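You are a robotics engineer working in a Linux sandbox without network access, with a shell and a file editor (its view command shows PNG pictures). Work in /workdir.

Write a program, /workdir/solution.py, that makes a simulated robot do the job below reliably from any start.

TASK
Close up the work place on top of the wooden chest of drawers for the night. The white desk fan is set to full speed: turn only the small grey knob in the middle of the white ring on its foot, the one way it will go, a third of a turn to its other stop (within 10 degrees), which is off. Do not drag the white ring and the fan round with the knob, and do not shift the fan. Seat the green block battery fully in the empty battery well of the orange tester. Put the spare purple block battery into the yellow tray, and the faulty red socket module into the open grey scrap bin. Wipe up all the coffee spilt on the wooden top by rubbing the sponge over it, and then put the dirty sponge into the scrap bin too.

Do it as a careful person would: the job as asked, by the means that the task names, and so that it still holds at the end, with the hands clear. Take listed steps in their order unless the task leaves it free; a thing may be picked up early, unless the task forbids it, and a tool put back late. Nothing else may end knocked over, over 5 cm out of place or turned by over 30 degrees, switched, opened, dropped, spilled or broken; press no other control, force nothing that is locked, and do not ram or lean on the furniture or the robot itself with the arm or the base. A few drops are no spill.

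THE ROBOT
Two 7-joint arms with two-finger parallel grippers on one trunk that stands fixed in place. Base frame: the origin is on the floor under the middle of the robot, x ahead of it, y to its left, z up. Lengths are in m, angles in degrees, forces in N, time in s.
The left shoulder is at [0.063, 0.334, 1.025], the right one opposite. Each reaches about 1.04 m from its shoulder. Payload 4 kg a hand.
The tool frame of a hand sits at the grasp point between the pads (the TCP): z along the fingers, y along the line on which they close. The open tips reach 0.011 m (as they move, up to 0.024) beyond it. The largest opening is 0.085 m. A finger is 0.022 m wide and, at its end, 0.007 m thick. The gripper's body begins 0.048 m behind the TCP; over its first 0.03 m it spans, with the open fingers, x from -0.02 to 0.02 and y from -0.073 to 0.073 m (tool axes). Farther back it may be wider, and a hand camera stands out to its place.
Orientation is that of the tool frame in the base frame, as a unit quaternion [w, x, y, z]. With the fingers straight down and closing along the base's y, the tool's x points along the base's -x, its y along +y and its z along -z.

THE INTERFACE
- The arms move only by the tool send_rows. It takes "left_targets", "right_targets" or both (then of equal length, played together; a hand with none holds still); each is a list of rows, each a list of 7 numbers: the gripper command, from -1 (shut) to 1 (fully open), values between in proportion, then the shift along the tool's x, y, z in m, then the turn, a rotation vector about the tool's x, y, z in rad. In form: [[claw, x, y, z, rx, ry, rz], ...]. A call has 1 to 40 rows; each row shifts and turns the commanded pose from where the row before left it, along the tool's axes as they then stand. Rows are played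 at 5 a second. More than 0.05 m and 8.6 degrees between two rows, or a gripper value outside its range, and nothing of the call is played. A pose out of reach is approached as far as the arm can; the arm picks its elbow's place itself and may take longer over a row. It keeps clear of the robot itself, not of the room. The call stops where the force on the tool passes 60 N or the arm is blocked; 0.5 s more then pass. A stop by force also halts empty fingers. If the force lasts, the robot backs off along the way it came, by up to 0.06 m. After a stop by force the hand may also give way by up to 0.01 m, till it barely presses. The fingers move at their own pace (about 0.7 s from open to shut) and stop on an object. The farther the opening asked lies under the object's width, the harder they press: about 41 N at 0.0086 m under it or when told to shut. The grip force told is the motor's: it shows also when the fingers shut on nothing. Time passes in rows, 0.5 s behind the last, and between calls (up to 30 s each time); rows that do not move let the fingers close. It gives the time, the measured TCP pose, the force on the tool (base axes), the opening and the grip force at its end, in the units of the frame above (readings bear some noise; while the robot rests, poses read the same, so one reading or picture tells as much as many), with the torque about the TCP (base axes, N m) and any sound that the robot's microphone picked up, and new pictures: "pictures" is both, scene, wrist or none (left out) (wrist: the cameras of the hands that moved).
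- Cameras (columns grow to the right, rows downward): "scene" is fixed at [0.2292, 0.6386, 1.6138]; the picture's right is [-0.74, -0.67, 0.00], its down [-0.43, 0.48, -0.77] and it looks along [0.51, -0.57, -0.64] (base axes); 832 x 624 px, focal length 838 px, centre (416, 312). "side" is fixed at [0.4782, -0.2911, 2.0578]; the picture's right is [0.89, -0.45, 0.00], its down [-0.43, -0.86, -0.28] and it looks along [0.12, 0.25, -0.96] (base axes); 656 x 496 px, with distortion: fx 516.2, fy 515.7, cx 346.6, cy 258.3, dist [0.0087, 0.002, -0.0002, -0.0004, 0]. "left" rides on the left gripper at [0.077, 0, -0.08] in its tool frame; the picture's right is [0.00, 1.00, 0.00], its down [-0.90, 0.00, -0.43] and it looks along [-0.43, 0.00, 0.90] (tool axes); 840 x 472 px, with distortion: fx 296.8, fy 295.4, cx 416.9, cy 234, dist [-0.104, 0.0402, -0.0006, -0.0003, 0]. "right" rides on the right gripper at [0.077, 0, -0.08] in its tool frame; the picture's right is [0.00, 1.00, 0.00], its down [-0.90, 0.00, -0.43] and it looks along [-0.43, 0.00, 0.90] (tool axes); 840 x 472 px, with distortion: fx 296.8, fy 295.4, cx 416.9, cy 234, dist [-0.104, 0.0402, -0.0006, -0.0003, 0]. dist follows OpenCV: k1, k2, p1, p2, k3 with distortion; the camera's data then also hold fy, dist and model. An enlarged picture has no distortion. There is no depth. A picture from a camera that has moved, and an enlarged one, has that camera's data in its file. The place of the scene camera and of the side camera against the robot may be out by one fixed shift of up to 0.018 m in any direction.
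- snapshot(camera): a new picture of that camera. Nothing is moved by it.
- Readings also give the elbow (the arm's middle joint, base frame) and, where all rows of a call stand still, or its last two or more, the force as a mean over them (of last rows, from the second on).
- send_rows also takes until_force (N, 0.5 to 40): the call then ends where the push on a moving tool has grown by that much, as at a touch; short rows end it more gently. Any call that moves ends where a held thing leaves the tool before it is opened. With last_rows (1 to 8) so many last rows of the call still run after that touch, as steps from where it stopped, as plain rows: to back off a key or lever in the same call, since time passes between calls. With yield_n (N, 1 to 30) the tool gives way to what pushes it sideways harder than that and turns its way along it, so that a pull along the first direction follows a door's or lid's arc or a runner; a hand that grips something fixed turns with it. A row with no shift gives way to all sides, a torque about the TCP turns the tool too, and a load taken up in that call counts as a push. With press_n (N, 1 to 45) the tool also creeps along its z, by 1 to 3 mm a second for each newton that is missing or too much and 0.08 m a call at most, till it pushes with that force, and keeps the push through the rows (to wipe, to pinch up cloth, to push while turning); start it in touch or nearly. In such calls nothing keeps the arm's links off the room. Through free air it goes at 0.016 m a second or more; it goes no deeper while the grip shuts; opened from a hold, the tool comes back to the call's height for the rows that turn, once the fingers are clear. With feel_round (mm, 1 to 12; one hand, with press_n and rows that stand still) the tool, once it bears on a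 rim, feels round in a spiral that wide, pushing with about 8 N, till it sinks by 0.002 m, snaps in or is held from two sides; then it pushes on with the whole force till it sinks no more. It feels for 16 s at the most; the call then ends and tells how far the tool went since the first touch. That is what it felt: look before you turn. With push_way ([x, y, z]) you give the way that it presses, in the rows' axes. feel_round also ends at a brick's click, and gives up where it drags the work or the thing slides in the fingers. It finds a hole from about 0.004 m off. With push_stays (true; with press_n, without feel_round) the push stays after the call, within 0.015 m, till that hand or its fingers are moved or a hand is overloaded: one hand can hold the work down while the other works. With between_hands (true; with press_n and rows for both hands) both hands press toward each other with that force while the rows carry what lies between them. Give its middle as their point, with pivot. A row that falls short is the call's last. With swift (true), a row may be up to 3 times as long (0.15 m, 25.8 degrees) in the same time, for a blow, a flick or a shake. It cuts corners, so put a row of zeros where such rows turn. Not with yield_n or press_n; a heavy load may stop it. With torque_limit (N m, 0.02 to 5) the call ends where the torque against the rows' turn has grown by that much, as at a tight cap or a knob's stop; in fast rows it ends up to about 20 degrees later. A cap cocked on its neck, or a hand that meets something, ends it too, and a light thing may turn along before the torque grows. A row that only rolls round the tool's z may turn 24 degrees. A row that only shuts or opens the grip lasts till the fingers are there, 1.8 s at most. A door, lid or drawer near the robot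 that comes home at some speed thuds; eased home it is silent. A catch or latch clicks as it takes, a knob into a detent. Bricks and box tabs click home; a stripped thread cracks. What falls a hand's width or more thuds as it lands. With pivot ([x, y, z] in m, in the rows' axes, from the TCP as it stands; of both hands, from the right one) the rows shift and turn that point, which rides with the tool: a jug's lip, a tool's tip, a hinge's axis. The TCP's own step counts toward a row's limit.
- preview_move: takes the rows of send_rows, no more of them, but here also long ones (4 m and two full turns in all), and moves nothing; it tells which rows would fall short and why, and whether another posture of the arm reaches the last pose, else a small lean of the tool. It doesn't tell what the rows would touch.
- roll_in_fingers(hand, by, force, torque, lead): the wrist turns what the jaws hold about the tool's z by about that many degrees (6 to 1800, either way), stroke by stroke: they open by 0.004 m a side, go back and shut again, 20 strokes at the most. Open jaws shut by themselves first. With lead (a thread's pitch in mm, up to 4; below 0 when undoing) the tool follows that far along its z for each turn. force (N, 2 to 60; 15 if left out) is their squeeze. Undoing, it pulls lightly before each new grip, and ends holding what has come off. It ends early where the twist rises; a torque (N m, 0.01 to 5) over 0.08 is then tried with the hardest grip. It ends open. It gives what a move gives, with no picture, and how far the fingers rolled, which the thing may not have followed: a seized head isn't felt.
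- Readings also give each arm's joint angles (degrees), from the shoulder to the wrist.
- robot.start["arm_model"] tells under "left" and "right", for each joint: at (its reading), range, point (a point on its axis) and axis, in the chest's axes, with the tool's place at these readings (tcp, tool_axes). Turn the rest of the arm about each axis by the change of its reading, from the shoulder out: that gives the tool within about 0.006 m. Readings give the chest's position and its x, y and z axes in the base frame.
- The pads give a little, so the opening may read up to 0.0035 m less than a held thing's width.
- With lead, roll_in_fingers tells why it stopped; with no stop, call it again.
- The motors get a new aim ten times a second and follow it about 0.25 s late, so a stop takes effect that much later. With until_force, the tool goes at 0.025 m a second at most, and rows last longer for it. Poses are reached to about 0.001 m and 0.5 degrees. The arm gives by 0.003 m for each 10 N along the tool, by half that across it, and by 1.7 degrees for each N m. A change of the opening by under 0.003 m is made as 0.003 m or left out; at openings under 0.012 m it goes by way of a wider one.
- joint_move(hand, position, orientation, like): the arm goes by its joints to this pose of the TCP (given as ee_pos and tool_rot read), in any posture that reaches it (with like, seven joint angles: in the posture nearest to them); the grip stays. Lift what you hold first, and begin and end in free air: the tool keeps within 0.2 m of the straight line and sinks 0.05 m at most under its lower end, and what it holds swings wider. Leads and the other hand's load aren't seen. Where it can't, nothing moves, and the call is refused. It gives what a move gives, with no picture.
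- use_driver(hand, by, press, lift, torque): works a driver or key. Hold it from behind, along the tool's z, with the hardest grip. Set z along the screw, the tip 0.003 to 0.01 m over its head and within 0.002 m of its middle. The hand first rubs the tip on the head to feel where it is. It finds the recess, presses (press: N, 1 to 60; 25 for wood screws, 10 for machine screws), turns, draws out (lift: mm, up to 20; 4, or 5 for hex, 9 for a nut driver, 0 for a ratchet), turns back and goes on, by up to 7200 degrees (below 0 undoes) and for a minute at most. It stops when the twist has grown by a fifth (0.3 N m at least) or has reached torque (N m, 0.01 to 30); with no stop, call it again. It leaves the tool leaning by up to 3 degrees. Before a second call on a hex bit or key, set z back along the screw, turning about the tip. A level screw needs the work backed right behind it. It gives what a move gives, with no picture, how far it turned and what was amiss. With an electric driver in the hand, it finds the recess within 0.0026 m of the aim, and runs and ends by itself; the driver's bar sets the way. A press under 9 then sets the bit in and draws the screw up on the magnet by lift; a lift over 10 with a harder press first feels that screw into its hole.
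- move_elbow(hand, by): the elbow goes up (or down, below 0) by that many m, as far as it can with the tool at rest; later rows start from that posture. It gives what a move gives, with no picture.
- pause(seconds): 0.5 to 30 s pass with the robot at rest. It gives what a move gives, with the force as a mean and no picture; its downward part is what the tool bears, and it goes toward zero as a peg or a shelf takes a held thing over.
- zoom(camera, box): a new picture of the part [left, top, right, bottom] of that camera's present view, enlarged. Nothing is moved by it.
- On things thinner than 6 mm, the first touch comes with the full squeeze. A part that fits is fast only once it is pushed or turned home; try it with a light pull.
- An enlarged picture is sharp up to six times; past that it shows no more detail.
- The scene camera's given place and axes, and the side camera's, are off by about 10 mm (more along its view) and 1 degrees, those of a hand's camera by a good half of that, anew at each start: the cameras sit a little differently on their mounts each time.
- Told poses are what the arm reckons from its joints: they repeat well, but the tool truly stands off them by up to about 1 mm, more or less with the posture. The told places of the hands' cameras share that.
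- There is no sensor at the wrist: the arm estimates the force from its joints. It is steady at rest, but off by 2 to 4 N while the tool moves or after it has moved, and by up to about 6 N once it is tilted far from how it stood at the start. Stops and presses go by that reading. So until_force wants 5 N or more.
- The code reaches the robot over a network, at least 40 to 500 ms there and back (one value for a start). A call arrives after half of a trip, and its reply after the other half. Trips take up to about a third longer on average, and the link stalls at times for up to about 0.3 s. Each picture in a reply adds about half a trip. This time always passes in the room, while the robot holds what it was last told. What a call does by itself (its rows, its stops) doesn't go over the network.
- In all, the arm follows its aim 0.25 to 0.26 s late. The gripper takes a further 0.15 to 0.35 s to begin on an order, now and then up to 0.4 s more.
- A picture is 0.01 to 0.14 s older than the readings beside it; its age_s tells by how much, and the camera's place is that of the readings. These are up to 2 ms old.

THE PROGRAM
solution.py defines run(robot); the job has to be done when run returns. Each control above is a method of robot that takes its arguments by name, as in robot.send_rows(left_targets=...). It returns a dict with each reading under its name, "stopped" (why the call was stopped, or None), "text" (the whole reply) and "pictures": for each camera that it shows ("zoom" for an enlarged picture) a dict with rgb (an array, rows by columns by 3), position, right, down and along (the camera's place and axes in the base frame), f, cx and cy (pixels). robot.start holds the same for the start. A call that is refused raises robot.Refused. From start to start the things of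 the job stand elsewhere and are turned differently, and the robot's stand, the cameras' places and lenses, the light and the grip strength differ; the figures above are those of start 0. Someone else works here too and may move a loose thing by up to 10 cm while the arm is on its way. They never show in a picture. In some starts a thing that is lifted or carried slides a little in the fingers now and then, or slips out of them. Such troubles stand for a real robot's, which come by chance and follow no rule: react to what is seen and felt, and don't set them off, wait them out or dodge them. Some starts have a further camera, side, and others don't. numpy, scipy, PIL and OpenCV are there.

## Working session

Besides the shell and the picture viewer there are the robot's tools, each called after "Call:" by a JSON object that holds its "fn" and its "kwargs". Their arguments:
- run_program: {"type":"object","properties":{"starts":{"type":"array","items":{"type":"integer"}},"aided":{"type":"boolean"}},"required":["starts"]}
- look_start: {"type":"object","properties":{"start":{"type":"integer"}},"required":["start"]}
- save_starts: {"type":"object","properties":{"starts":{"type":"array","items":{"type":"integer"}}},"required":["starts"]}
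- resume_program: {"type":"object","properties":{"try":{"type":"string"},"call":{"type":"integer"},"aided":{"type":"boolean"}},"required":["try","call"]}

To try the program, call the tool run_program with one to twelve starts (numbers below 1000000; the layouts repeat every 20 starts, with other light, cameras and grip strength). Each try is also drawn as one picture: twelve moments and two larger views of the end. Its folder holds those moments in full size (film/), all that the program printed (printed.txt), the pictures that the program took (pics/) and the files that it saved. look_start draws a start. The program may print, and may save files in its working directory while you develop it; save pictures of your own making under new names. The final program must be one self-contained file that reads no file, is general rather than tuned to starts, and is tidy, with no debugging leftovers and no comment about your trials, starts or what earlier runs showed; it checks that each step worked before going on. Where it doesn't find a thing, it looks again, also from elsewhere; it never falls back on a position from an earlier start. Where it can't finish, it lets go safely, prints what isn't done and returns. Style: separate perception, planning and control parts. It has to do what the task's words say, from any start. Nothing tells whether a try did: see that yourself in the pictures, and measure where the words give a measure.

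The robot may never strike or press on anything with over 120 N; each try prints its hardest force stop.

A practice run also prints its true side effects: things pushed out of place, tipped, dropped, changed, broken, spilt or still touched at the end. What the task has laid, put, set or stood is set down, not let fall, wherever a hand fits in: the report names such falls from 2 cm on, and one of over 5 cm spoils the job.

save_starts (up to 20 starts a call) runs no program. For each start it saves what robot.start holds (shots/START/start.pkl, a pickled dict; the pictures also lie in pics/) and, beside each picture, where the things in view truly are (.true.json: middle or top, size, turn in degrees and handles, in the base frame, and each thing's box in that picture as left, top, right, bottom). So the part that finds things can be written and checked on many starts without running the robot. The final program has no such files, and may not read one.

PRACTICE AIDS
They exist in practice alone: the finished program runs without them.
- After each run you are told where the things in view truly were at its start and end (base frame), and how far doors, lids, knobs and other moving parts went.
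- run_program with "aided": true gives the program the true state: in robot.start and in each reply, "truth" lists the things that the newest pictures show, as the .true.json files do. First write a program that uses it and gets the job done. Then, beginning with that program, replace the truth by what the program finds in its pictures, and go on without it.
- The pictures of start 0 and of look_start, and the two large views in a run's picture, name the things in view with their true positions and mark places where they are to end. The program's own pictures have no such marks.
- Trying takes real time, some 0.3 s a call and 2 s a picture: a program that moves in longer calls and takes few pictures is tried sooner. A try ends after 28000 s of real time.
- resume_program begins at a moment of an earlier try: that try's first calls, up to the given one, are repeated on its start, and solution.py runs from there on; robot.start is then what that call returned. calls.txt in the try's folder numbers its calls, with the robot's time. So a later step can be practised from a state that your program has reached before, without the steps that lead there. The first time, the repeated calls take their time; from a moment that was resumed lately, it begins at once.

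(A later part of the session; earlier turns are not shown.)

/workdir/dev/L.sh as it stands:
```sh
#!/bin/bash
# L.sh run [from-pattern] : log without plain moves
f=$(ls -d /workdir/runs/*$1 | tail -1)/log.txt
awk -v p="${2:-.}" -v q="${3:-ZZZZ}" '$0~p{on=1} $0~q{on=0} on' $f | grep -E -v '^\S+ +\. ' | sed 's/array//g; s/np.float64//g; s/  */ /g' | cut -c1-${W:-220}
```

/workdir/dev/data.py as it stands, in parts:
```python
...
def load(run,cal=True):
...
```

```bash
cd /workdir && cat src/a_geometry.py && sed -n 1,260p src/c_planning.py
```

```text
"""Close up the work place: fan off, batteries and module put away, coffee wiped up.

The file has five parts: geometry, perception, planning, control and the job itself.
Lengths are in metres, angles in degrees and forces in newtons. A pose is a 4 x 4 matrix.
"""
import copy
import itertools
from dataclasses import dataclass, field, replace

import cv2
import numpy as np
from scipy.ndimage import gaussian_filter, gaussian_filter1d, minimum_filter1d
from scipy.optimize import least_squares
from scipy.spatial.transform import Rotation

# ======================================================================================
# Geometry
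# ======================================================================================

X, Y, Z = np.eye(3)
FINGERS_DOWN = np.diag([-1.0, 1.0, -1.0])
FULL_OPENING = 0.0853


class Trouble(Exception):
    """A step could not be carried out."""


class Slipped(Trouble):
    """A thing has left the fingers before they were opened."""


def spin(axis, degrees):
    """Rotation matrix about an axis; a stack of them for an array of angles."""
    return Rotation.from_rotvec(np.radians(degrees)[..., None] * axis).as_matrix()


def frame(position=(0.0, 0.0, 0.0), rotation=np.eye(3)):
    position = np.asarray(position, float)
    pose = np.zeros(np.broadcast_shapes(position.shape[:-1], rotation.shape[:-2]) + (4, 4))
    pose[..., :3, :3], pose[..., :3, 3], pose[..., 3, 3] = rotation, position, 1.0
    return pose


def upright(x, y, z, yaw=0.0):
    return frame((x, y, z), spin(Z, yaw))


def inverse(pose):
    return np.linalg.inv(pose)


def carry(pose, points):
    """Points given in a frame, as seen from outside it."""
    return np.asarray(points) @ np.swapaxes(pose[..., :3, :3], -1, -2) + pose[..., None, :3, 3]


def shifted(pose, offset):
    return frame(pose[..., :3, 3] + offset, pose[..., :3, :3])


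def turned(pose, yaw):
    """A pose turned on the spot about the vertical."""
    return frame(pose[..., :3, 3], spin(Z, yaw) @ pose[..., :3, :3])


def backed(pose, distance):
    """A tool pose drawn back along its fingers."""
    return shifted(pose, -np.asarray(distance)[..., None] * pose[..., :3, 2])


def heading(vector):
    return np.degrees(np.arctan2(vector[..., 1], vector[..., 0]))


def direction(degrees):
    angle = np.radians(degrees)
    return np.stack([np.cos(angle), np.sin(angle), np.zeros_like(angle)], -1)


def wrap(degrees, period=360.0):
    return (degrees + period / 2) % period - period / 2


def length(vector):
    return np.linalg.norm(vector, axis=-1)


def angle_between(pose, other):
    return np.degrees(Rotation.from_matrix(pose[:3, :3].T @ other[:3, :3]).magnitude())


def differ(pose, other, distance, angle):
    return length(pose[:3, 3] - other[:3, 3]) > distance or angle_between(pose, other) > angle


def moved(pose, other, distance, angle):
    """Like differ, for things whose two ends may be mixed up."""
    return differ(pose, other, distance, angle) and differ(turned(pose, 180.0), other, distance, angle)


def tool_pose(position, yaw, lean=0.0, toward=0.0):
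    """Fingers down and turned by yaw, then leant so that they point toward a heading."""
    return frame(position, spin(direction(toward - 90.0), lean) @ spin(Z, yaw) @ FINGERS_DOWN)


def yaw_and_tilt(pose):
    """Splits a tool pose into its yaw and the rotation vector of its lean."""
    fingers = pose[..., :3, 2]
    axis = np.cross(-Z, fingers)
    sine = np.maximum(length(axis), 1e-9)
    tilt = axis * (np.arctan2(sine, -fingers[..., 2]) / sine)[..., None]
    level = Rotation.from_rotvec(-tilt).as_matrix() @ pose[..., :3, :3] @ FINGERS_DOWN
    return heading(level[..., 0]), tilt


def box_corners(low, high):
    return np.array(list(itertools.product(*zip(low, high))))


def hull_of(pose, size):
    """The corners of a box that is centred on a pose."""
    return carry(pose, box_corners(-np.array(size) / 2, np.array(size) / 2))


def within(pose, size, points, margin=0.0):
    """Which points lie over the footprint of a box."""
    return (np.abs(carry(inverse(pose), points)[..., :2]) < np.array(size[:2]) / 2 + margin).all(axis=-1)


def circle(radius, height, count=24):
    return radius * direction(np.arange(count) * 360.0 / count) + height * Z


SHOULDER = {'left': np.array([0.06, 0.33, 1.0247]), 'right': np.array([0.06, -0.33, 1.0247])}
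UPPER_ARM, FOREARM, WRIST_TO_TCP = 0.4208, 0.3143, 0.3095
REACH = 0.732


def fingertip(opening):
    """How far the fingertips reach beyond the TCP at an opening."""
    return np.sqrt(0.05715 ** 2 - (opening / 2 - 0.006) ** 2) - 0.03285


def wrist_offset(side, pose):
    return pose[..., :3, 3] - WRIST_TO_TCP * pose[..., :3, 2] - SHOULDER[side]


def elbow_offset(side, pose):
    """The elbow at its highest, from the shoulder."""
    wrist = wrist_offset(side, pose)
    span = length(wrist)[..., None]
    along = wrist / span
    up = Z - along[..., 2:] * along
    cosine = np.clip((UPPER_ARM ** 2 + span ** 2 - FOREARM ** 2) / (2 * UPPER_ARM * span), -1, 1)
    return UPPER_ARM * (cosine * along + np.sqrt(1 - cosine ** 2) * up / length(up)[..., None])


def winding(side, pose):
    """The tool's yaw counted from the arm's plane; the wrist's stop lies at 0 and 360."""
    return (yaw_and_tilt(pose)[0] - heading(wrist_offset(side, pose))) % 360.0


def interpolate(side, start, end, step=0.04, turn=7.5):
    """Poses from start (left out) to end that turn the wrist the way it can go."""
    (_, tilt0), (_, tilt1) = yaw_and_tilt(start), yaw_and_tilt(end)
    yaw0, yaw1 = (heading(wrist_offset(side, p)) + winding(side, p) for p in (start, end))
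    shift = end[:3, 3] - start[:3, 3]
    swing = np.hypot(yaw1 - yaw0, np.degrees(length(tilt1 - tilt0))) * 1.1
    count = int(max(1, np.ceil(length(shift) / step), np.ceil(swing / turn)))
    share = np.arange(1, count + 1)[:, None] / count
    tilt = Rotation.from_rotvec(tilt0 + share * (tilt1 - tilt0)).as_matrix()
    return frame(start[:3, 3] + share * shift,
                 tilt @ spin(Z, yaw0 + share[:, 0] * (yaw1 - yaw0)) @ FINGERS_DOWN)


# ======================================================================================
# Planning
# ======================================================================================

SIDES = ('right', 'left')
BIN_INSIDE = np.array([0.067, 0.097])
FINGER_ROOM, RELEASE_ROOM = 0.02, 0.011
HOVER = 0.07
CAMERA = np.array([0.077, 0.0, -0.08])
REGRASP_COST = 0.018


@dataclass
class Solid:
    """A box or an upright cylinder that the hand keeps a margin from."""
    pose: np.ndarray
    size: tuple
    margin: float
    cylinder: bool = False
    rounding: float = 0.0

    def distance(self, points):
        local = np.abs((points - self.pose[:3, 3].astype(np.float32)) @ self.pose[:3, :3].astype(np.float32))
        half = np.array(self.size, np.float32) / 2 - self.rounding
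        if self.cylinder:
            beyond = [np.hypot(local[..., 0], local[..., 1]) - half[0], local[..., 2] - half[2]]
        else:
            beyond = [local[..., k] - half[k] for k in range(3)]
        outside = np.sqrt(sum(np.maximum(part, 0) ** 2 for part in beyond))
        return outside + np.minimum(np.max(beyond, axis=0), 0) - self.rounding - self.margin


def walls(pose, size, thickness, margin):
    long, wide, high = size
    return [Solid(pose @ frame(sign * (size[k] - thickness[k]) / 2 * axis), wall, margin)
            for k, (axis, wall) in enumerate([(X, (thickness[0], wide, high)), (Y, (long, thickness[1], high))])
            for sign in (-1, 1)]


@dataclass
class Scene:
    """What is known of the work place."""
    table: Table
    fan: np.ndarray = None
    poses: dict = field(default_factory=dict)
    clutter: list = field(default_factory=list)
    tray_contents: list = field(default_factory=list)
    coffee: np.ndarray = field(default_factory=lambda: np.zeros((0, 3)))
    shunned: list = field(default_factory=list)

    def misgivings(self, tools):
        """The cost of tool poses that are like ones in which the hand has failed."""
        cost = np.zeros(tools.shape[:-2])
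        for failed in self.shunned:
            gap = tools - failed
            cost += 0.02 * ((length(gap[..., :3, 3]) < 0.015) & (length(gap[..., :3, :3]).max(axis=-1) < 0.3))
        return cost

    def others(self, kind):
        return {other: pose for other, pose in self.poses.items() if other is not kind}

    def hulls(self):
        things = [hull_of(pose, kind.size) for kind, pose in self.poses.items()]
        return things + ([] if self.fan is None else fan_hulls(self.fan))

    def solids(self, without=()):
        table, middle = self.table, (self.table.low + self.table.high) / 2
        depth, width = table.high - table.low
        solids = [Solid(upright(table.high[0] + 0.1, middle[1], 1.0), (0.2, 3.0, 2.0), 0.0)]
        solids += [Solid(upright(middle[0], middle[1] + side * (width / 2 + 0.1), 1.0), (depth, 0.2, 2.0), 0.0)
                   for side in (-1, 1)]
        if 'table' not in without:
            solids.append(Solid(upright(*middle, table.height - 0.3), (depth + 0.02, width, 0.6), 0.001))
        solids += [Solid(pose, size, 0.003) for pose, size in self.clutter]
        if self.fan is not None and 'fan' not in without:
            solids += self.fan_solids()
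        for kind, pose in self.poses.items():
            if kind in without:
                continue
            if kind is BIN:
                solids += walls(pose, kind.size, (0.005, 0.016), 0.004)
            elif kind is TRAY:
                solids += walls(pose, kind.size, (0.003, 0.003), 0.002)
                solids.append(Solid(pose @ frame((0, 0, -0.007)), (0.12, 0.09, 0.002), 0.0))
                solids += [Solid(place, size, 0.001) for place, size in self.tray_contents]
            elif kind is TESTER:
                solids.append(Solid(pose, kind.size, 0.002, rounding=0.003))
                solids.append(Solid(pose @ frame((0, -0.018, 0.02)), (0.11, 0.03, 0.014), 0.003))
                solids.append(Solid(pose @ frame((0.012, 0.022, 0.02)), (0.018, 0.018, 0.012), 0.002))
            else:
                solids.append(Solid(pose, kind.size, 0.002))
        return solids

    def fan_solids(self):
        def part(offset, diameter, height, margin, level=False, rounding=0.0):
            pose = self.fan @ frame(offset, spin(Y, 90.0 * level))
            return Solid(pose, (diameter, diameter, height), margin, True, rounding)
        return [part((KNOB_TO_FOOT, 0, 0.011), 2 * FOOT_RADIUS, 0.022, 0.002, rounding=0.008),
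                part((0, 0, 0.03), 0.076, 0.06, 0.003),
                part((0.09, 0, 0.12), 0.06, 0.24, 0.005),
                part((0.033, 0, 0.265), 0.274, 0.1, 0.01, True, 0.04),
                part((0.13, 0, 0.265), 0.13, 0.14, 0.01, True, 0.02)]


def hand_spheres(opening):
    """The hand and wrist as spheres in the tool frame: x, y, z and radius."""
    half, tip = 500 * opening, 1000 * fingertip(opening)
    link = np.linspace((half + 26, tip - 49), (61, -62 - 0.66 * half), 4)
    finger = [((-7.5, 0, 7.5), [half + 3.5], tip - np.arange(3.5, 38, 6.5), 3.6),
              ((-4, 4), [half + 7], tip - np.arange(14, 40, 8), 7),
              ((-11, 0, 11), [half + 10], (tip - 46, tip - 58), 8),
              ((-6, 6), [half + 18], [tip - 44], 8)] + [((-7, 7), [y], [z], 8) for y, z in link]
    groups = finger + [(xs, -np.array(ys), zs, radius) for xs, ys, zs, radius in finger] + [
        ([0], (-36, -12, 12, 36), (-68, -88), 21), ((-22, 22), (-14, 0, 14), [-86], 10),
        ((-20, 20), (-19, 19), (-96, -108), 12), ((-26, 26), [0], (-96, -108), 12),
        ([0], [0], (-125, -150, -180, -210), 40), ([0], [0], (-245, -280, -315), 50),
        ([-49], (-12, 0, 12), (-91, -103, -116), 8),
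        ((72, 91), (-15, 0, 15), (-91, -109), 9), ([52], [0], [-116], 16),
        ((45, 63), (-30, 0, 30), [-153], 17)]
    return np.array([(*centre, radius) for *axes, radius in groups for centre in itertools.product(*axes)]) / 1000


def box_spheres(pose, size):
    radius = min(size) / 4
    axes = [np.linspace(radius - side / 2, side / 2 - radius, int(np.ceil(side / radius / 1.8))) for side in size]
    centres = carry(pose, list(itertools.product(*axes)))
    return np.column_stack([centres, np.full(len(centres), radius)])


def clearance(poses, spheres, solids, most=0.03):
    """For each pose, the least room between some spheres and the solids' margins."""
    least = np.full(len(poses), most)
    radii = spheres[:, 3].astype(np.float32)
    for first in range(0, len(poses), 400):
        centres = carry(poses[first:first + 400], spheres[:, :3]).astype(np.float32)
        middle = (centres.max(axis=0) + centres.min(axis=0)) / 2
        spread = length(centres.max(axis=0) - middle) + radii
        for solid in solids:
            near = solid.distance(middle) - spread < most
            if near.any():
                room = (solid.distance(centres[:, near]) - radii[near]).min(axis=1)
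                least[first:first + 400] = np.minimum(least[first:first + 400], room)
    return least


def joint_angles(side, poses):
    """The joint angles that give tool poses with the elbow at its highest."""
    elbow = elbow_offset(side, poses)
    upper, fore = elbow / UPPER_ARM, wrist_offset(side, poses) - elbow
    fore = fore / length(fore)[..., None]
    azimuth = heading(wrist_offset(side, poses))
    across = direction(azimuth + 90)
    wrist = np.stack([np.cross(across, fore), across, fore], -2) @ poses[..., :3, :3]
    sign = 1 if side == 'right' else -1
    return np.stack([sign * azimuth,
                     np.degrees(np.arctan2((upper * direction(azimuth)).sum(-1), upper[..., 2])),
                     np.zeros_like(azimuth),
                     np.degrees(np.arccos(np.clip((upper * fore).sum(-1), -1, 1))),
                     -sign * heading(wrist[..., 2]),
                     np.degrees(np.arccos(np.clip(wrist[..., 2, 2], -1, 1))),
                     sign * heading(wrist[..., 2, :])], -1)


def strain(side, poses):
    """The cost of holding tool poses: infinite where the arm cannot or should not."""
    joints, span = joint_angles(side, poses), length(wrist_offset(side, poses))
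    shoulder, roll, bend, twist = joints[..., 1], np.abs(joints[..., 4]), joints[..., 5], np.abs(joints[..., 6])
    wound = np.abs(winding(side, poses) - 180)
    possible = ((span < REACH) & (span > 0.3) & (shoulder > 9) & (bend < 108) & (roll < 105)
                & (twist < 158) & (wound < 160))
    cost = (0.1 * np.maximum(span - 0.7, 0) + 1e-4 * np.maximum(np.maximum(twist, wound) - 135, 0)
            + 1e-4 * np.maximum(roll - 60, 0) + 2e-4 * np.maximum(25 - bend, 0))
    return np.where(possible, cost, np.inf)


def tightness(room):
    return np.where(room < 0, np.inf, 0.8 * np.maximum(0.006 - room, 0))


# ---- Ways through the air ----

def within_reach(side, poses):
    """Draws poses toward the shoulder, at their height, as far as the arm's reach asks."""
    wrist = wrist_offset(side, poses)
    excess = length(wrist[..., :2]) - np.sqrt(np.maximum(REACH ** 2 - wrist[..., 2] ** 2, 0))
    return shifted(poses, -np.maximum(excess, 0)[..., None] * direction(heading(wrist)))


def chain(side, waypoints, step, turn):
    return np.vstack([within_reach(side, interpolate(side, a, b, step, turn))
                      for a, b in zip(waypoints, waypoints[1:])])


def route(side, start, end, spheres, solids, beyond=-np.inf):
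    """Waypoints from start to end that keep clear of the solids, as low and short as may be.

    The hand would rather stay beyond an x, so that what it holds stays over the top.
    """
    def raised(pose, height, front=np.inf):
        offset = max(height - pose[2, 3], 0) * Z + min(front - pose[0, 3], 0) * X
        return within_reach(side, shifted(pose, offset))

    def price(waypoints):
        path = chain(side, waypoints, 0.012, 4.0)
        room = clearance(path, spheres, solids)
        if room.min() < needed:
            return np.inf
        awkward = np.mean(~np.isfinite(strain(side, path)) | (path[:, 0, 3] < beyond))
        return length(np.diff(path[:, :3, 3], axis=0)).sum() + np.maximum(0.022 - room, 0).sum() * 4 + 0.3 * awkward

    needed = min(0.004, clearance(np.array([start, end]), spheres, solids).min() - 0.0005)
    low = min(start[2, 3], end[2, 3])
    options = [[start, end]] + [[start, raised(start, low + rise, front), raised(end, low + rise, front), end]
                                for rise in (0.03, 0.06, 0.1, 0.15) for front in (np.inf, 0.62)]
    random = np.random.default_rng(0)
    for _ in range(8):
        prices = [price(waypoints) for waypoints in options]
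        if min(prices) < np.inf:
            return options[int(np.argmin(prices))]
        options = [[start] + [within_reach(side, shifted(pose, random.uniform((-0.18, -0.15, 0), (0.03, 0.15, 0.2))))
                              for pose in (start, end)] + [end] for _ in range(15)]
    raise Trouble('no clear way for the hand')


def vantage(side, points, scene, now, spheres, sees, away_from, beyond):
    """A tool pose from which the hand's camera shows many of some points.

    sees tells which points of the tool frame the camera shows. Gives the cost and the pose, or None.
    """
    target = (points.min(axis=0) + points.max(axis=0)) / 2
    azimuth = heading(target - SHOULDER[side])
    yaw, lean, slant, way, far = np.array(list(itertools.product(
        range(40, 321, 35), (0, 20, 40), (0.1, 0.4, 0.8), range(0, 360, 45), (0.22, 0.3)))).T
    eyes = target + far[:, None] * (Z + slant[:, None] * direction(way))
    poses = tool_pose(eyes, azimuth + yaw, lean, azimuth) @ frame(-CAMERA)
    cost = (strain(side, poses) + 0.006 * slant ** 2 + 0.02 * far + 0.02 * (poses[:, 0, 3] < beyond)
            + 0.01 * length(poses[:, :3, 3] - now[:3, 3]) + 3e-5 * np.abs(winding(side, poses) - winding(side, now)))
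    for other in away_from:
        cost += 0.4 * np.maximum(0.1 - length(eyes - other), 0)
    shown = sees(carry(inverse(poses), points))
    best = np.argsort(cost - 0.06 * shown.mean(axis=1))[:200]
    solids = scene.solids()
    best = best[np.isfinite(cost[best]) & (clearance(poses[best], spheres, solids) > 0.015)]
    lines = np.linspace(eyes[best, None], points + 0.008 * Z, 30)[8:].astype(np.float32)
    for solid in solids:
        shown[best] &= solid.distance(lines).min(axis=0) > 0
    best = best[shown[best].any(axis=1)]
    cost -= 0.06 * shown.mean(axis=1)
    return min(((cost[k], poses[k]) for k in best), key=lambda option: option[0], default=None)


# ---- Taking things and letting them go ----

@dataclass
class Grasp:
    """A way to hold a thing: its pose in the tool frame, and its width between the pads."""
    held: np.ndarray
    width: float
```

```bash
cd /workdir && ls shots | tr '\n' ' ' && python3 - <<'E'
import pickle,glob,numpy as np
for f in sorted(glob.glob('shots/*/start.pkl'),key=lambda s:int(s.split('/')[1])):
    d=pickle.load(open(f,'rb'))
    print(f.split('/')[1], np.round(d['left_ee_pos'],2), np.round(d['left_joint angles']).astype(int), np.round(d['right_ee_pos'],2), np.round(d['right_joint angles']).astype(int))
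print([ (j['range']) for j in d['arm_model']['right']['joints']] if 'joints' in d['arm_model']['right'] else d['arm_model']['right'])
E
head -3 runs/022_start192/calls.txt | cut -c1-300; for r in runs/022_*; do echo $r; head -4 $r/log.txt | cut -c1-90 | sed -n '1p;3p'; done
```

```text
0 1 10 11 12 13 14 15 16 17 18 19 2 3 4 5 6 7 8 9 0 [0.36 0.1  1.16] [ 38  10   1  76   0  95 143] [ 0.3  -0.59  1.21] [ -34    6   17   71   -2  104 -130]
1 [0.37 0.07 1.16] [ 35  12  -6  72   1  95 139] [ 0.29 -0.59  1.16] [ -23    4   29   82   -2   94 -128]
2 [0.35 0.14 1.21] [ 33   5   0  70   0 105 147] [ 0.29 -0.58  1.2 ] [  -8    5   46   74   -4  102 -127]
3 [0.37 0.08 1.16] [ 40  12   2  73   0  95 141] [ 0.28 -0.6   1.19] [ -35    5   18   74   -2  101 -127]
4 [0.37 0.09 1.16] [ 29  11 -13  74   2  95 139] [ 0.29 -0.59  1.16] [ -49    5   -2   81    0   94 -132]
5 [0.36 0.11 1.16] [ 32   8  -5  78   1  94 144] [ 0.35 -0.15  1.22] [ 31   6  -2  68   0 107 147]
6 [0.36 0.12 1.16] [ 24   8 -14  78   2  94 143] [ 0.28 -0.6   1.16] [ -67    5  -18   81    2   94 -131]
7 [0.36 0.11 1.16] [ 31   9  -7  77   1  94 142] [ 0.3  -0.58  1.16] [ -45    5    0   81    0   94 -134]
8 [0.36 0.11 1.16] [ 32   9  -6  77   1  94 142] [ 0.29 -0.59  1.16] [ -49    5    0   81    0   94 -131]
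9 [0.36 0.12 1.16] [ 33   7  -2  78   0  94 144] [ 0.36 -0.11  1.2 ] [ 32  10  -6  67   1 104 143]
10 [0.36 0.11 1.16] [ 34   8  -2  78   0  94 144] [ 0.31 -0.58  1.16] [ -43    5    2   81    0   94 -134]
11 [0.42 0.18 1.16] [  3  13 -26  73   6  95 152] [ 0.29 -0.59  1.16] [ -52    5   -4   81    0   94 -132]
12 [0.36 0.1  1.16] [ 33   9  -4  77   1  95 143] [ 0.34 -0.17  1.19] [ 30   2   0  79   0  99 150]
13 [0.33 0.18 1.19] [ 33   0   4  80   0 100 151] [ 0.42 -0.19  1.16] [-10  13 -41  75   8  95 150]
14 [0.36 0.09 1.16] [ 32  10  -7  75   1  95 141] [ 0.34 -0.16  1.23] [ 31   4   0  68   0 108 149]
15 [0.36 0.11 1.18] [ 31   8  -5  73   1  99 143] [ 0.3  -0.59  1.2 ] [ -25    6   26   72   -2  102 -130]
16 [0.35 0.13 1.16] [ 22   6 -14  80   2  94 144] [ 0.41 -0.21  1.16] [-31  17 -68  77  16  96 145]
17 [0.37 0.09 1.16] [ 36  10  -3  75   0  95 142] [ 0.29 -0.59  1.19] [ -30    6   23   74   -2  101 -128]
18 [0.37 0.07 1.16] [ 44  13   5  72  -1  96 141] [ 0.28 -0.6   1.21] [ -43    6   10   70   -1  104 -127]
19 [0.37 0.07 1.16] [ 38  12  -2  73   0  95 140] [ 0.29 -0.6   1.16] [ -36    5   15   82   -1   94 -128]
{'at': [-36.29, 4.64, 15.34, 81.58, -1.21, 93.96, -128.53], 'range': [[-175.0, 175.0], [-126.0, 126.0], [-175.0, 175.0], [2.0, 145.0], [-175.0, 175.0], [-117.0, 117.0], [-175.0, 175.0]], 'point': [[0.06, -0.33, -0.1284], [0.0568, -0.3343, 0.0], [0.0668, -0.3496, 0.2097], [0.0855, -0.3557, 0.4192], [0.22, -0.5144, 0.4334], [0.2859, -0.597, 0.4407], [0.286, -0.5969, 0.2733]], 'axis': [[0.0, 0.0, 1.0], [0.5918, 0.8061, 0.0], [-0.0653, 0.0479, -0.9967], [0.7833, 0.6213, -0.0214], [-0.6212, 0.7807, -0.0688], [0.7825, 0.6226, -0.0004], [0.0005, 0.0, 1.0]], 'slides': [False, False, False, False, False, False, False], 'tcp': [0.2859, -0.5969, 0.1312], 'tool_axes':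 [[-1.0, 0.0004, 0.0005], [0.0004, 1.0, 0.0], [-0.0005, 0.0, -1.0]]}
1 6.7 s send_rows
2 7.5 s send_rows
3 14.2 s send_rows
runs/022_start181
[7|1]    . send r 30 [ 0.4903 -0.3999  1.1121] [-18  17 -12  74   3  89   6] [-1.7, 0.6, 1
[14|3]    . send l 30 [0.4893 0.421  1.1089] [ 13  19  38  75 -11  90  23] [-0.9, 1.7, -0.
runs/022_start182
[7|1]    . send r 30 [ 0.4909 -0.399   1.1091] [-30  20 -32  74  10  89   0] [-1.5, -0.5, 
[14|3]    . send l 30 [0.4896 0.421  1.1098] [-1 17 16 74 -5 89 17] [1.0, 0.2, 1.0] 0.0852
runs/022_start183
[7|1]    . send r 30 [ 0.4898 -0.3995  1.1098] [-13  17  -6  74   2  89   8] [-0.9, -0.6, 
[16|3]    . send l 9 [0.5601 0.1195 1.1393] [ 53  13  28  83   8  59 -29] [-0.7, -1.6, 1.3
runs/022_start184
[7|1]    . send r 30 [ 0.4905 -0.3996  1.1104] [-35  21 -39  74  13  90  -2] [-0.4, 1.8, -
[16|3]    . send l 9 [0.5601 0.1195 1.14  ] [ 30  13  -1  82  18  60 -37] [-0.6, -0.1, 0.8
runs/022_start186
[7|1]    . send r 30 [ 0.4902 -0.3998  1.1096] [-13  17  -6  75   2  88   8] [-1.0, -0.3, 
[16|3]    . send l 9 [0.5598 0.1199 1.1394] [ 53  13  29  83   8  59 -29] [2.3, -1.4, 0.7]
runs/022_start187
[7|1]    . send r 30 [ 0.4901 -0.3992  1.1092] [-15  17  -8  74   2  88   7] [-0.5, -0.4, 
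[15|3]    . send l 1 [0.4901 0.4193 1.1104] [ 9 18 30 75 -9 89 20] [-0.8, 0.8, -1.2] 0.085
runs/022_start189
[7|1]    . send r 30 [ 0.49   -0.3994  1.1102] [-29  19 -30  74  10  89   1] [1.3, 0.6, 0.
[14|3]    . send l 1 [0.4896 0.4193 1.1094] [ 9 18 31 75 -9 90 21] [0.8, 0.3, -1.3] 0.0852
runs/022_start190
[7|1]    . send r 30 [ 0.4903 -0.3998  1.1099] [-29  20 -30  74  10  89   1] [0.4, -0.1, 1
[16|3]    . send l 9 [0.5593 0.1194 1.1394] [ 47  12  20  83  11  59 -31] [-1.4, -1.4, 0.8
runs/022_start192
[7|1]    . send r 30 [ 0.4908 -0.3995  1.1109] [142 -19 141  76  12  89   1] [-1.2, 0.2, -
[14|3]    . send l 30 [0.4899 0.4206 1.1086] [ 15  19  40  75 -13  90  24] [-0.6, -2.3, 1.
runs/022_start194
[7|1]    . send r 30 [ 0.4907 -0.3998  1.1094] [-25  19 -23  74   7  89   3] [0.2, 0.5, 0.
[16|3]    . send l 9 [0.5602 0.1199 1.1397] [ 42  12  14  83  13  59 -33] [-1.4, -0.2, 0.7
runs/022_start197
[7|1]    . send r 30 [ 0.4899 -0.3996  1.1116] [-8 17  1 74  0 89 10] [-1.4, -0.7, -1.1] 0
[15|3]    . send l 30 [0.4902 0.4203 1.1091] [ 10  19  33  75 -10  90  21] [0.7, -3.3, 0.0
runs/022_start198
[7|1]    . send r 30 [ 0.4893 -0.3999  1.1094] [12 18 32 76 -9 89 18] [-0.4, -0.9, -0.5] 0
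[14|3]    . send l 1 [0.49   0.4198 1.1104] [ 12  19  36  75 -11  90  22] [0.6, 0.0, -1.5]
```

```bash
cd /workdir && W=190 dev/L.sh 022_start190 'seat the' | head -120
```

```text
[115|54] ===== seat the green battery in the tester
[115|54] plan green battery IntoWell right w26 p7 sk0 L7 c6 f0 at [ 0.731 -0.116 0.903]
[122|59] TROUBLE the hand does not reach its place
[122|59] plan green battery IntoWell right w26 p7 sk0 L7 c6 f0 at [ 0.731 -0.116 0.903]
[126|64] TROUBLE the hand does not reach its place
[126|64] plan green battery IntoWell right w26 p7 sk0 L7 c6 f0 at [ 0.731 -0.116 0.903]
[130|69] TROUBLE the hand does not reach its place
[130|69] ===== put the purple battery into the tray
[130|69] plan purple battery IntoTray left w26 p45 sk0 L45 c14 f0 at [ 0.894 -0.04 0.872]
[144|75] relocate purple battery 1.2 (([0.7, 0.2, 0. ]), ([ 0. , 0. , -0.7]))
[144|75] seen purple battery ('err', ([ 0.7, -0.2, 0.5]), 0.1, 'tilt', 0)
[145|77] relocate purple battery 0.6 (([ 0.4, -0.5, 0. ]), ([ 0. , 0. , -0.2]))
[145|77] seen purple battery ('err', ([ 0.8, -0.4, 0.5]), -0.4, 'tilt', 0)
[148|79] relocate purple battery 1.7 (([0.4, 1.2, 0. ]), ([ 0. , 0. , -1.3]))
[148|79] seen purple battery ('err', ([1.3, 0.2, 0.5]), 0.6, 'tilt', 0)
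[158|85] relocate tray 0.3 (([-0.9, 1.3, 0. ]), ([0. , 0. , 0.2]))
[158|85] seen tray ('err', ([ 1.1, 0.1, -0. ]), 0.5, 'tilt', 0)
[161|88] release True (([-0.4, 0.2, 0.1]), ([0.1, 0.2, 0.1])) fall 0 {'centre': [0.903, -0.048, 0.852], 'yaw': -37.0, 'tilt': 0, 'foot_top_z': [0.843, 0.86]}
[164|91] after {'centre': [0.903, -0.048, 0.85], 'yaw': -37.0, 'tilt': 0, 'foot_top_z': [0.842, 0.859]}
[164|92] relocate purple battery 1.9 (([0.5, 1.2, 0. ]), ([-0. , 0. , 0.6]))
[164|92] seen purple battery ('err', ([1.4, 0.9, 1.5]), 0.3, 'tilt', 0)
[164|92] ===== put the red module into the scrap bin
[164|92] plan red module IntoBin left w22 p30 sk0 L35 c51 f29 at [0.945 0.197 0.911]
[171|95] relocate red module 0.3 (([-1.1, 0.9, 0. ]), ([ 0. , 0. , -0.5]))
[171|95] seen red module ('err', ([0.6, 0.3, 0.5]), 0.1, 'tilt', 0)
[173|97] relocate red module 0.3 (([-0. , -0.2, 0. ]), ([0. , 0. , 0.2]))
[173|97] seen red module ('err', ([0.5, 0.1, 0.5]), 0.2, 'tilt', 0)
[175|99] relocate red module 0.2 (([0. , 0.1, 0. ]), ([ 0., 0., -0.]))
[175|99] seen red module ('err', ([0.6, 0.2, 0.5]), 0.2, 'tilt', 0)
[189|105] relocate scrap bin 1.8 (([ 3.4, -0.1, 0. ]), ([0. , 0. , 0.1]))
[189|105] seen scrap bin ('err', ([-0.7, -0.3, 0.5]), 0.2, 'tilt', 0)
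[199|108] release True (([-0.8, 2. , 1. ]), ([-0.2, -0.2, 0.3])) fall 29 {'centre': [0.954, 0.195, 0.883], 'yaw': 33.0, 'tilt': 64, 'foot_top_z': [0.857, 0.909]}
[203|111] after {'centre': [0.975, 0.194, 0.853], 'yaw': 12.0, 'tilt': 0, 'foot_top_z': [0.844, 0.863]}
[203|112] in bin red module 1.87
[203|112] ===== wipe up the coffee
[203|112] plan sponge ForWiping left w60 p12 sk0 L12 c6 f0 at [0.777 0.152 0.874]
[209|114] relocate sponge 0.5 (([0.9, 0.6, 0. ]), ([ 0. , 0. , -0.7]))
[209|114] seen sponge ('err', ([ 1.6, -0.1, -0. ]), -0.4, 'tilt', None)
[211|116] relocate sponge 0.4 (([ 0.1, -0.5, 0. ]), ([0. , 0. , 0.2]))
[211|116] seen sponge ('err', ([ 1.7, -0.5, -0. ]), -0.1, 'tilt', None)
[213|118] relocate sponge 0.3 (([-0.3, 0.1, 0. ]), ([0. , 0. , 0.4]))
[213|118] seen sponge ('err', ([ 1.4, -0.5, -0. ]), 0.3, 'tilt', None)
[218|121] strokes 3 0
[222|123] press 1.8 [-2.4, 0.4, 8.4]
[232|128] press 2.3 [-1.5, 0.7, 7.6]
[241|134] press 2.1 [-0.1, 0.3, 7.6]
[249|141] explore 104 0
[249|141] coffee left []
[249|141] ===== put the sponge into the scrap bin
[249|141] plan on OntoTable left w60 p12 sk0 L12 c66 f0 at [0.651 0.269 0.873]
[259|146] release True (([ 0.5, -0.2, 3. ]), ([-0.3, 0. , -0.3])) fall 0 {'centre': [0.649, 0.266, 0.856], 'top_z': 0.872}
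[263|150] stirred 0
[264|152] after {'centre': [0.65, 0.267, 0.856], 'top_z': 0.872}
[264|152] plan sponge IntoBin left w60 p15 sk0 L39 c48 f30 at [0.93 0.222 0.929]
[273|155] relocate sponge 0.4 (([1.9, 0.8, 0. ]), ([ 0. , 0. , -0.9]))
[273|155] seen sponge ('err', ([ 0.9, -0.2, -0. ]), -0.1, 'tilt', None)
[274|157] relocate sponge 0.3 (([ 0. , -0.1, 0. ]), ([ 0., 0., -0.]))
[274|157] seen sponge ('err', ([ 0.9, -0.3, -0. ]), -0.1, 'tilt', None)
[277|159] relocate sponge 3.0 (([0.4, 0.4, 0. ]), ([-0. , -0. , 0.3]))
[277|159] seen sponge ('err', ([ 1.3, 0. , -0. ]), 0.2, 'tilt', None)
[285|164] relocate scrap bin 2.2 (([ 0.1, -0. , 0. ]), ([ 0., 0., -0.]))
[285|164] seen scrap bin ('err', ([-0.7, -0.3, 0.5]), 0.2, 'tilt', 0)
[296|168] release True (([2. , 0.6, 1. ]), ([ 0.2, -0.1, 0.1])) fall 30 {'centre': [0.92, 0.223, 0.886], 'top_z': 0.931}
[299|172] stirred 503
[302|177] stirred 408
[307|182] stirred 330
[310|187] stirred 623
[314|192] stirred 1569
[317|197] stirred 670
[321|202] stirred 1581
[324|207] stirred 184
[327|209] after {'centre': [0.922, 0.223, 1.03], 'top_z': 1.074}
[327|210] in bin sponge 8.32
[331|211] real 1012 cpu 16
```

```bash
cd /workdir && awk '/seat the/{on=1} /put the purple/{on=0} on' runs/022_start190/log.txt | cut -c1-150; awk '/put the purple/{on=1} /relocate purple/{on=0} on' runs/022_start190/log.txt | cut -c1-150 | head -8; grep -n "switch the" -A40 runs/022_start190/log.txt | cut -c1-150 | head -42; ls runs/022_start190 runs/022_start190/film
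```

```text
[115|54] ===== seat the green battery in the tester
[115|54] plan green battery IntoWell right w26 p7 sk0 L7 c6 f0 at [ 0.731 -0.116  0.903]
[118|55]    . send r 14 [ 0.6072 -0.2317  0.9853] [  49   80  128   87   92 -113 -175] [1.8, 0.8, 0.2] 0.0464 0.1 
[120|56]    . move r 0 [ 0.6072 -0.2319  0.9855] [  50   78  126   87   94 -111 -175] [2.5, 0.0, 0.1] 0.0464 0.1 
[120|57]    . send r 13 [ 0.6058 -0.2318  0.985 ] [  47   82  132   87   89 -117 -175] [0.9, 0.7, 0.8] 0.0464 0.1 
[121|58]    . send r 13 [ 0.6052 -0.2294  0.9845] [  50   78  125   87   95 -110 -176] [1.9, -0.2, -0.5] 0.0464 0.1 
[122|59]    . send r 13 [ 0.6052 -0.2299  0.984 ] [  50   78  125   87   95 -110 -175] [1.8, -0.4, 0.3] 0.0464 0.1 
[122|59] TROUBLE the hand does not reach its place
[122|59] plan green battery IntoWell right w26 p7 sk0 L7 c6 f0 at [ 0.731 -0.116  0.903]
[123|60]    . send r 1 [ 0.6052 -0.2299  0.984 ] [  50   78  125   87   95 -110 -175] [1.8, -0.3, -0.1] 0.0464 0.2 
[124|61]    . move r 0 [ 0.6052 -0.2299  0.9841] [  50   78  125   87   95 -110 -175] [1.9, -0.7, 0.1] 0.0464 0.1 
[124|62]    . send r 13 [ 0.6052 -0.2299  0.984 ] [  50   78  125   87   95 -110 -175] [1.7, -0.3, 0.1] 0.0464 0.0 
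[125|63]    . send r 13 [ 0.6052 -0.2299  0.9841] [  50   78  125   87   95 -110 -175] [1.9, -0.6, 0.2] 0.0464 0.1 
[126|64]    . send r 13 [ 0.6052 -0.2299  0.9841] [  50   78  125   87   95 -110 -175] [1.9, -0.4, 0.0] 0.0464 0.1 
[126|64] TROUBLE the hand does not reach its place
[126|64] plan green battery IntoWell right w26 p7 sk0 L7 c6 f0 at [ 0.731 -0.116  0.903]
[127|65]    . send r 1 [ 0.6052 -0.2299  0.984 ] [  50   78  125   87   95 -110 -175] [1.8, -0.5, 0.0] 0.0464 0.1 
[128|66]    . move r 0 [ 0.6052 -0.2299  0.9841] [  50   78  125   87   95 -110 -175] [1.8, -0.5, 0.0] 0.0464 0.0 
[128|67]    . send r 13 [ 0.6052 -0.2299  0.9841] [  50   78  125   87   95 -110 -175] [2.2, -0.4, 0.2] 0.0464 0.1 
[129|68]    . send r 13 [ 0.6052 -0.2299  0.984 ] [  50   78  125   87   95 -110 -175] [2.0, -0.6, 0.2] 0.0464 0.0 
[130|69]    . send r 13 [ 0.6052 -0.2299  0.9841] [  50   78  125   87   95 -110 -175] [1.7, -0.4, 0.1] 0.0464 0.0 
[130|69] TROUBLE the hand does not reach its place
[130|69] ===== put the purple battery into the tray
[130|69] plan purple battery IntoTray left w26 p45 sk0 L45 c14 f0 at [ 0.894 -0.04   0.872]
[133|70]    . send r 14 [ 0.7224 -0.4973  1.1238] [ -13   56   86    2   94 -112 -146] [-2.2, 1.0, 1.7] 0.0464 0.0 
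[137|71]    . send r 13 [ 0.4887 -0.3978  1.1095] [  38   38   94   76  140 -104 -133] [2.6, 0.5, -0.6] 0.0464 0.1 
[137|72]    . send r 1 [ 0.4906 -0.4     1.1098] [  37   39   94   76  140 -104 -133] [-0.6, 1.7, -0.9] 0.0464 0.0 
[143|73]    . send l 21 [ 0.58   -0.3288  0.9195] [ 53  53   3  63 -10  19   8] [-1.8, -0.3, 0.1] 0.0464 0.1 
[144|74]    . send l 1 [ 0.5781 -0.3283  0.9176] [ 53  53   3  63 -10  19   8] [-0.4, 0.7, 1.3] 0.0464 0.0 
21:[50|21] ===== switch the fan off
22-[58|22]    . send r 8 [ 0.5918 -0.3978  1.0116] [-14  17  -8  98   4  40  -3] [0.2, 0.4, -0.9] 0.0852 0.1 
23-[59|23]    . send r 1 [ 0.5914 -0.3962  1.0134] [-13  17  -8  99   4  40  -4] [1.5, -0.2, 0.1] 0.0852 0.2 
24-[61|24]    . send r 8 [ 0.665  -0.4058  0.9277] [ -1  39   9 131   3 -57  -6] [3.8, 0.9, 0.2] 0.0852 0.0 
25-[62|25]    . send r 1 [ 0.6651 -0.4058  0.9276] [ -1  39   9 131   3 -57  -6] [3.8, 0.8, 0.1] 0.0852 0.1 
26-[62|27] knob [ 0.7479 -0.4162  0.876 ] 44.5 120.0 -15.500000000000025
27-[64|28]    . send r 1 [ 0.6651 -0.4058  0.9276] [ -1  39   9 131   3 -57  -6] [4.0, 0.7, 0.1] 0.054 0.0 
28-[67|29]    . send r 11 [ 0.7072 -0.3745  0.9171] [ 36  51  26 102 -88 -41  30] [3.9, -0.2, -1.0] 0.054 0.0 
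29-[68|30]    . move r 0 [ 0.7073 -0.3744  0.9172] [ 33  50  20 102 -86 -46  30] [4.0, -0.9, -0.8] 0.0544 0.0 
30-[68|31]    . send r 1 [ 0.7079 -0.3755  0.9159] [ 33  50  20 102 -86 -45  30] [4.1, -0.7, 0.3] 0.054 0.0 
31-[70|32]    . send r 5 [ 0.7406 -0.4085  0.8964] [ 27  54  20  97 -82 -43  29] [3.4, 0.1, 0.4] 0.0544 0.0 
32-[72|33]    . send r 1 [ 0.7404 -0.4088  0.8964] [ 27  54  20  97 -82 -43  30] [4.9, -0.4, 1.1] 0.0312 15.8 
33-[77|34]    . send r 20 [ 0.7377 -0.4171  0.8965] [-19  48   3 111  42 -52 -17] [8.7, 2.4, -0.2] 0.0312 15.9  click
34-[78|35]    . send r 1 [ 0.7378 -0.417   0.8966] [-19  48   3 111  42 -52 -17] [4.8, 0.6, -0.2] 0.0548 0.1 
35-[80|36]    . send r 3 [ 0.6904 -0.4296  0.9152] [-23  43   3 118  46 -55 -16] [4.5, 0.3, -1.5] 0.0548 0.0 
36-[80|37]    . send r 1 [ 0.6909 -0.4297  0.9156] [-23  43   3 118  46 -55 -16] [4.5, 0.3, -1.7] 0.0548 0.0 
37-[84|38]    . send r 15 [ 0.7074 -0.3759  0.9159] [ 62  85  88 103 -72  20 -14] [5.9, 0.4, -0.6] 0.0548 0.1 
38-[90|39]    . move r 0 [ 0.7073 -0.3765  0.9156] [  57   68   66  103   46   10 -121] [2.8, 0.5, -0.5] 0.0548 0.1 
39-[90|40]    . send r 1 [ 0.7072 -0.3751  0.9165] [  57   68   67  103   46    9 -122] [3.7, -0.8, -0.6] 0.0548 0.1 
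40-[92|41]    . send r 5 [ 0.74   -0.4079  0.8976] [  51   72   67   98   45    6 -122] [2.4, 0.8, -0.6] 0.0548 0.0 
41-[94|42]    . send r 1 [ 0.7407 -0.4071  0.8977] [  51   72   67   98   45    5 -122] [7.1, 0.3, 1.0] 0.0308 16.0 
42-[99|43]    . send r 20 [ 0.7375 -0.4152  0.8985] [  24   94   95  113   18 -103  -91] [6.6, 6.4, -0.6] 0.0308 15.5 
43-[100|44]    . send r 1 [ 0.7375 -0.4152  0.8985] [  24   94   94  113   19 -102  -91] [5.4, 1.0, -0.7] 0.0544 0.1  click
44-[102|45]    . send r 3 [ 0.6908 -0.4289  0.9163] [  22   93   97  120   22 -112  -89] [4.3, -0.2, 0.4] 0.0544 0.1 
45-[103|46]    . send r 6 [ 0.6621 -0.4054  0.9278] [  42   93  100  133   27  -87 -101] [6.3, 0.9, 1.4] 0.0544 0.0 
46-[106|47]    . move r 0 [ 0.662  -0.4053  0.9276] [ 28  49  49 132  16 -63 -39] [4.4, 1.1, -1.0] 0.0544 0.1 
47-[107|48]    . send r 1 [ 0.6638 -0.406   0.9272] [ 27  48  49 132  18 -62 -40] [3.2, 1.3, 0.5] 0.0544 0.2 
48-[109|49]    . send r 1 [ 0.6638 -0.4059  0.9273] [ 27  48  49 132  18 -62 -40] [3.2, 1.3, 0.5] 0.0852 0.0 
49-[109|51] knob [ 0.7484 -0.4154  0.876 ] 165.5 -1.0 -15.500000000000025
50-[113|52]    . send r 8 [ 0.5925 -0.3984  1.013 ] [  36   25   63   99  142  -49 -147] [3.3, 0.5, -0.5] 0.0852 0.0 
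51-[115|53]    . move r 0 [ 0.5924 -0.3984  1.0132] [  25   20   44   99  155  -44 -158] [2.9, -0.4, -0.6] 0.0852 0.1 
52-[115|54]    . send r 1 [ 0.5919 -0.3967  1.0132] [  26   20   45  100  155  -43 -158] [1.2, 1.1, -0.1] 0.0852 0.1 
53-[115|54] ===== seat the green battery in the tester
54-[115|54] plan green battery IntoWell right w26 p7 sk0 L7 c6 f0 at [ 0.731 -0.116  0.903]
55-[118|55]    . send r 14 [ 0.6072 -0.2317  0.9853] [  49   80  128   87   92 -113 -175] [1.8, 0.8, 0.2] 0.0464 0.1 
56-[120|56]    . move r 0 [ 0.6072 -0.2319  0.9855] [  50   78  126   87   94 -111 -175] [2.5, 0.0, 0.1] 0.0464 0.1 
57-[120|57]    . send r 13 [ 0.6058 -0.2318  0.985 ] [  47   82  132   87   89 -117 -175] [0.9, 0.7, 0.8] 0.0464 0.1 
58-[121|58]    . send r 13 [ 0.6052 -0.2294  0.9845] [  50   78  125   87   95 -110 -176] [1.9, -0.2, -0.5] 0.0464 0.1 
59-[122|59]    . send r 13 [ 0.6052 -0.2299  0.984 ] [  50   78  125   87   95 -110 -175] [1.8, -0.4, 0.3] 0.0464 0.1 
60-[122|59] TROUBLE the hand does not reach its place
61-[122|59] plan green battery IntoWell right w26 p7 sk0 L7 c6 f0 at [ 0.731 -0.116  0.903]
runs/022_start190:
calls.txt
film
film.png
log.pkl
log.txt
pics
printed.txt
solution.py

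runs/022_start190/film:
00_0s.png
01_20s.png
02_45s.png
03_77s.png
04_99s.png
05_119s.png
06_143s.png
07_170s.png
08_199s.png
09_248s.png
10_296s.png
11_331s.png
```

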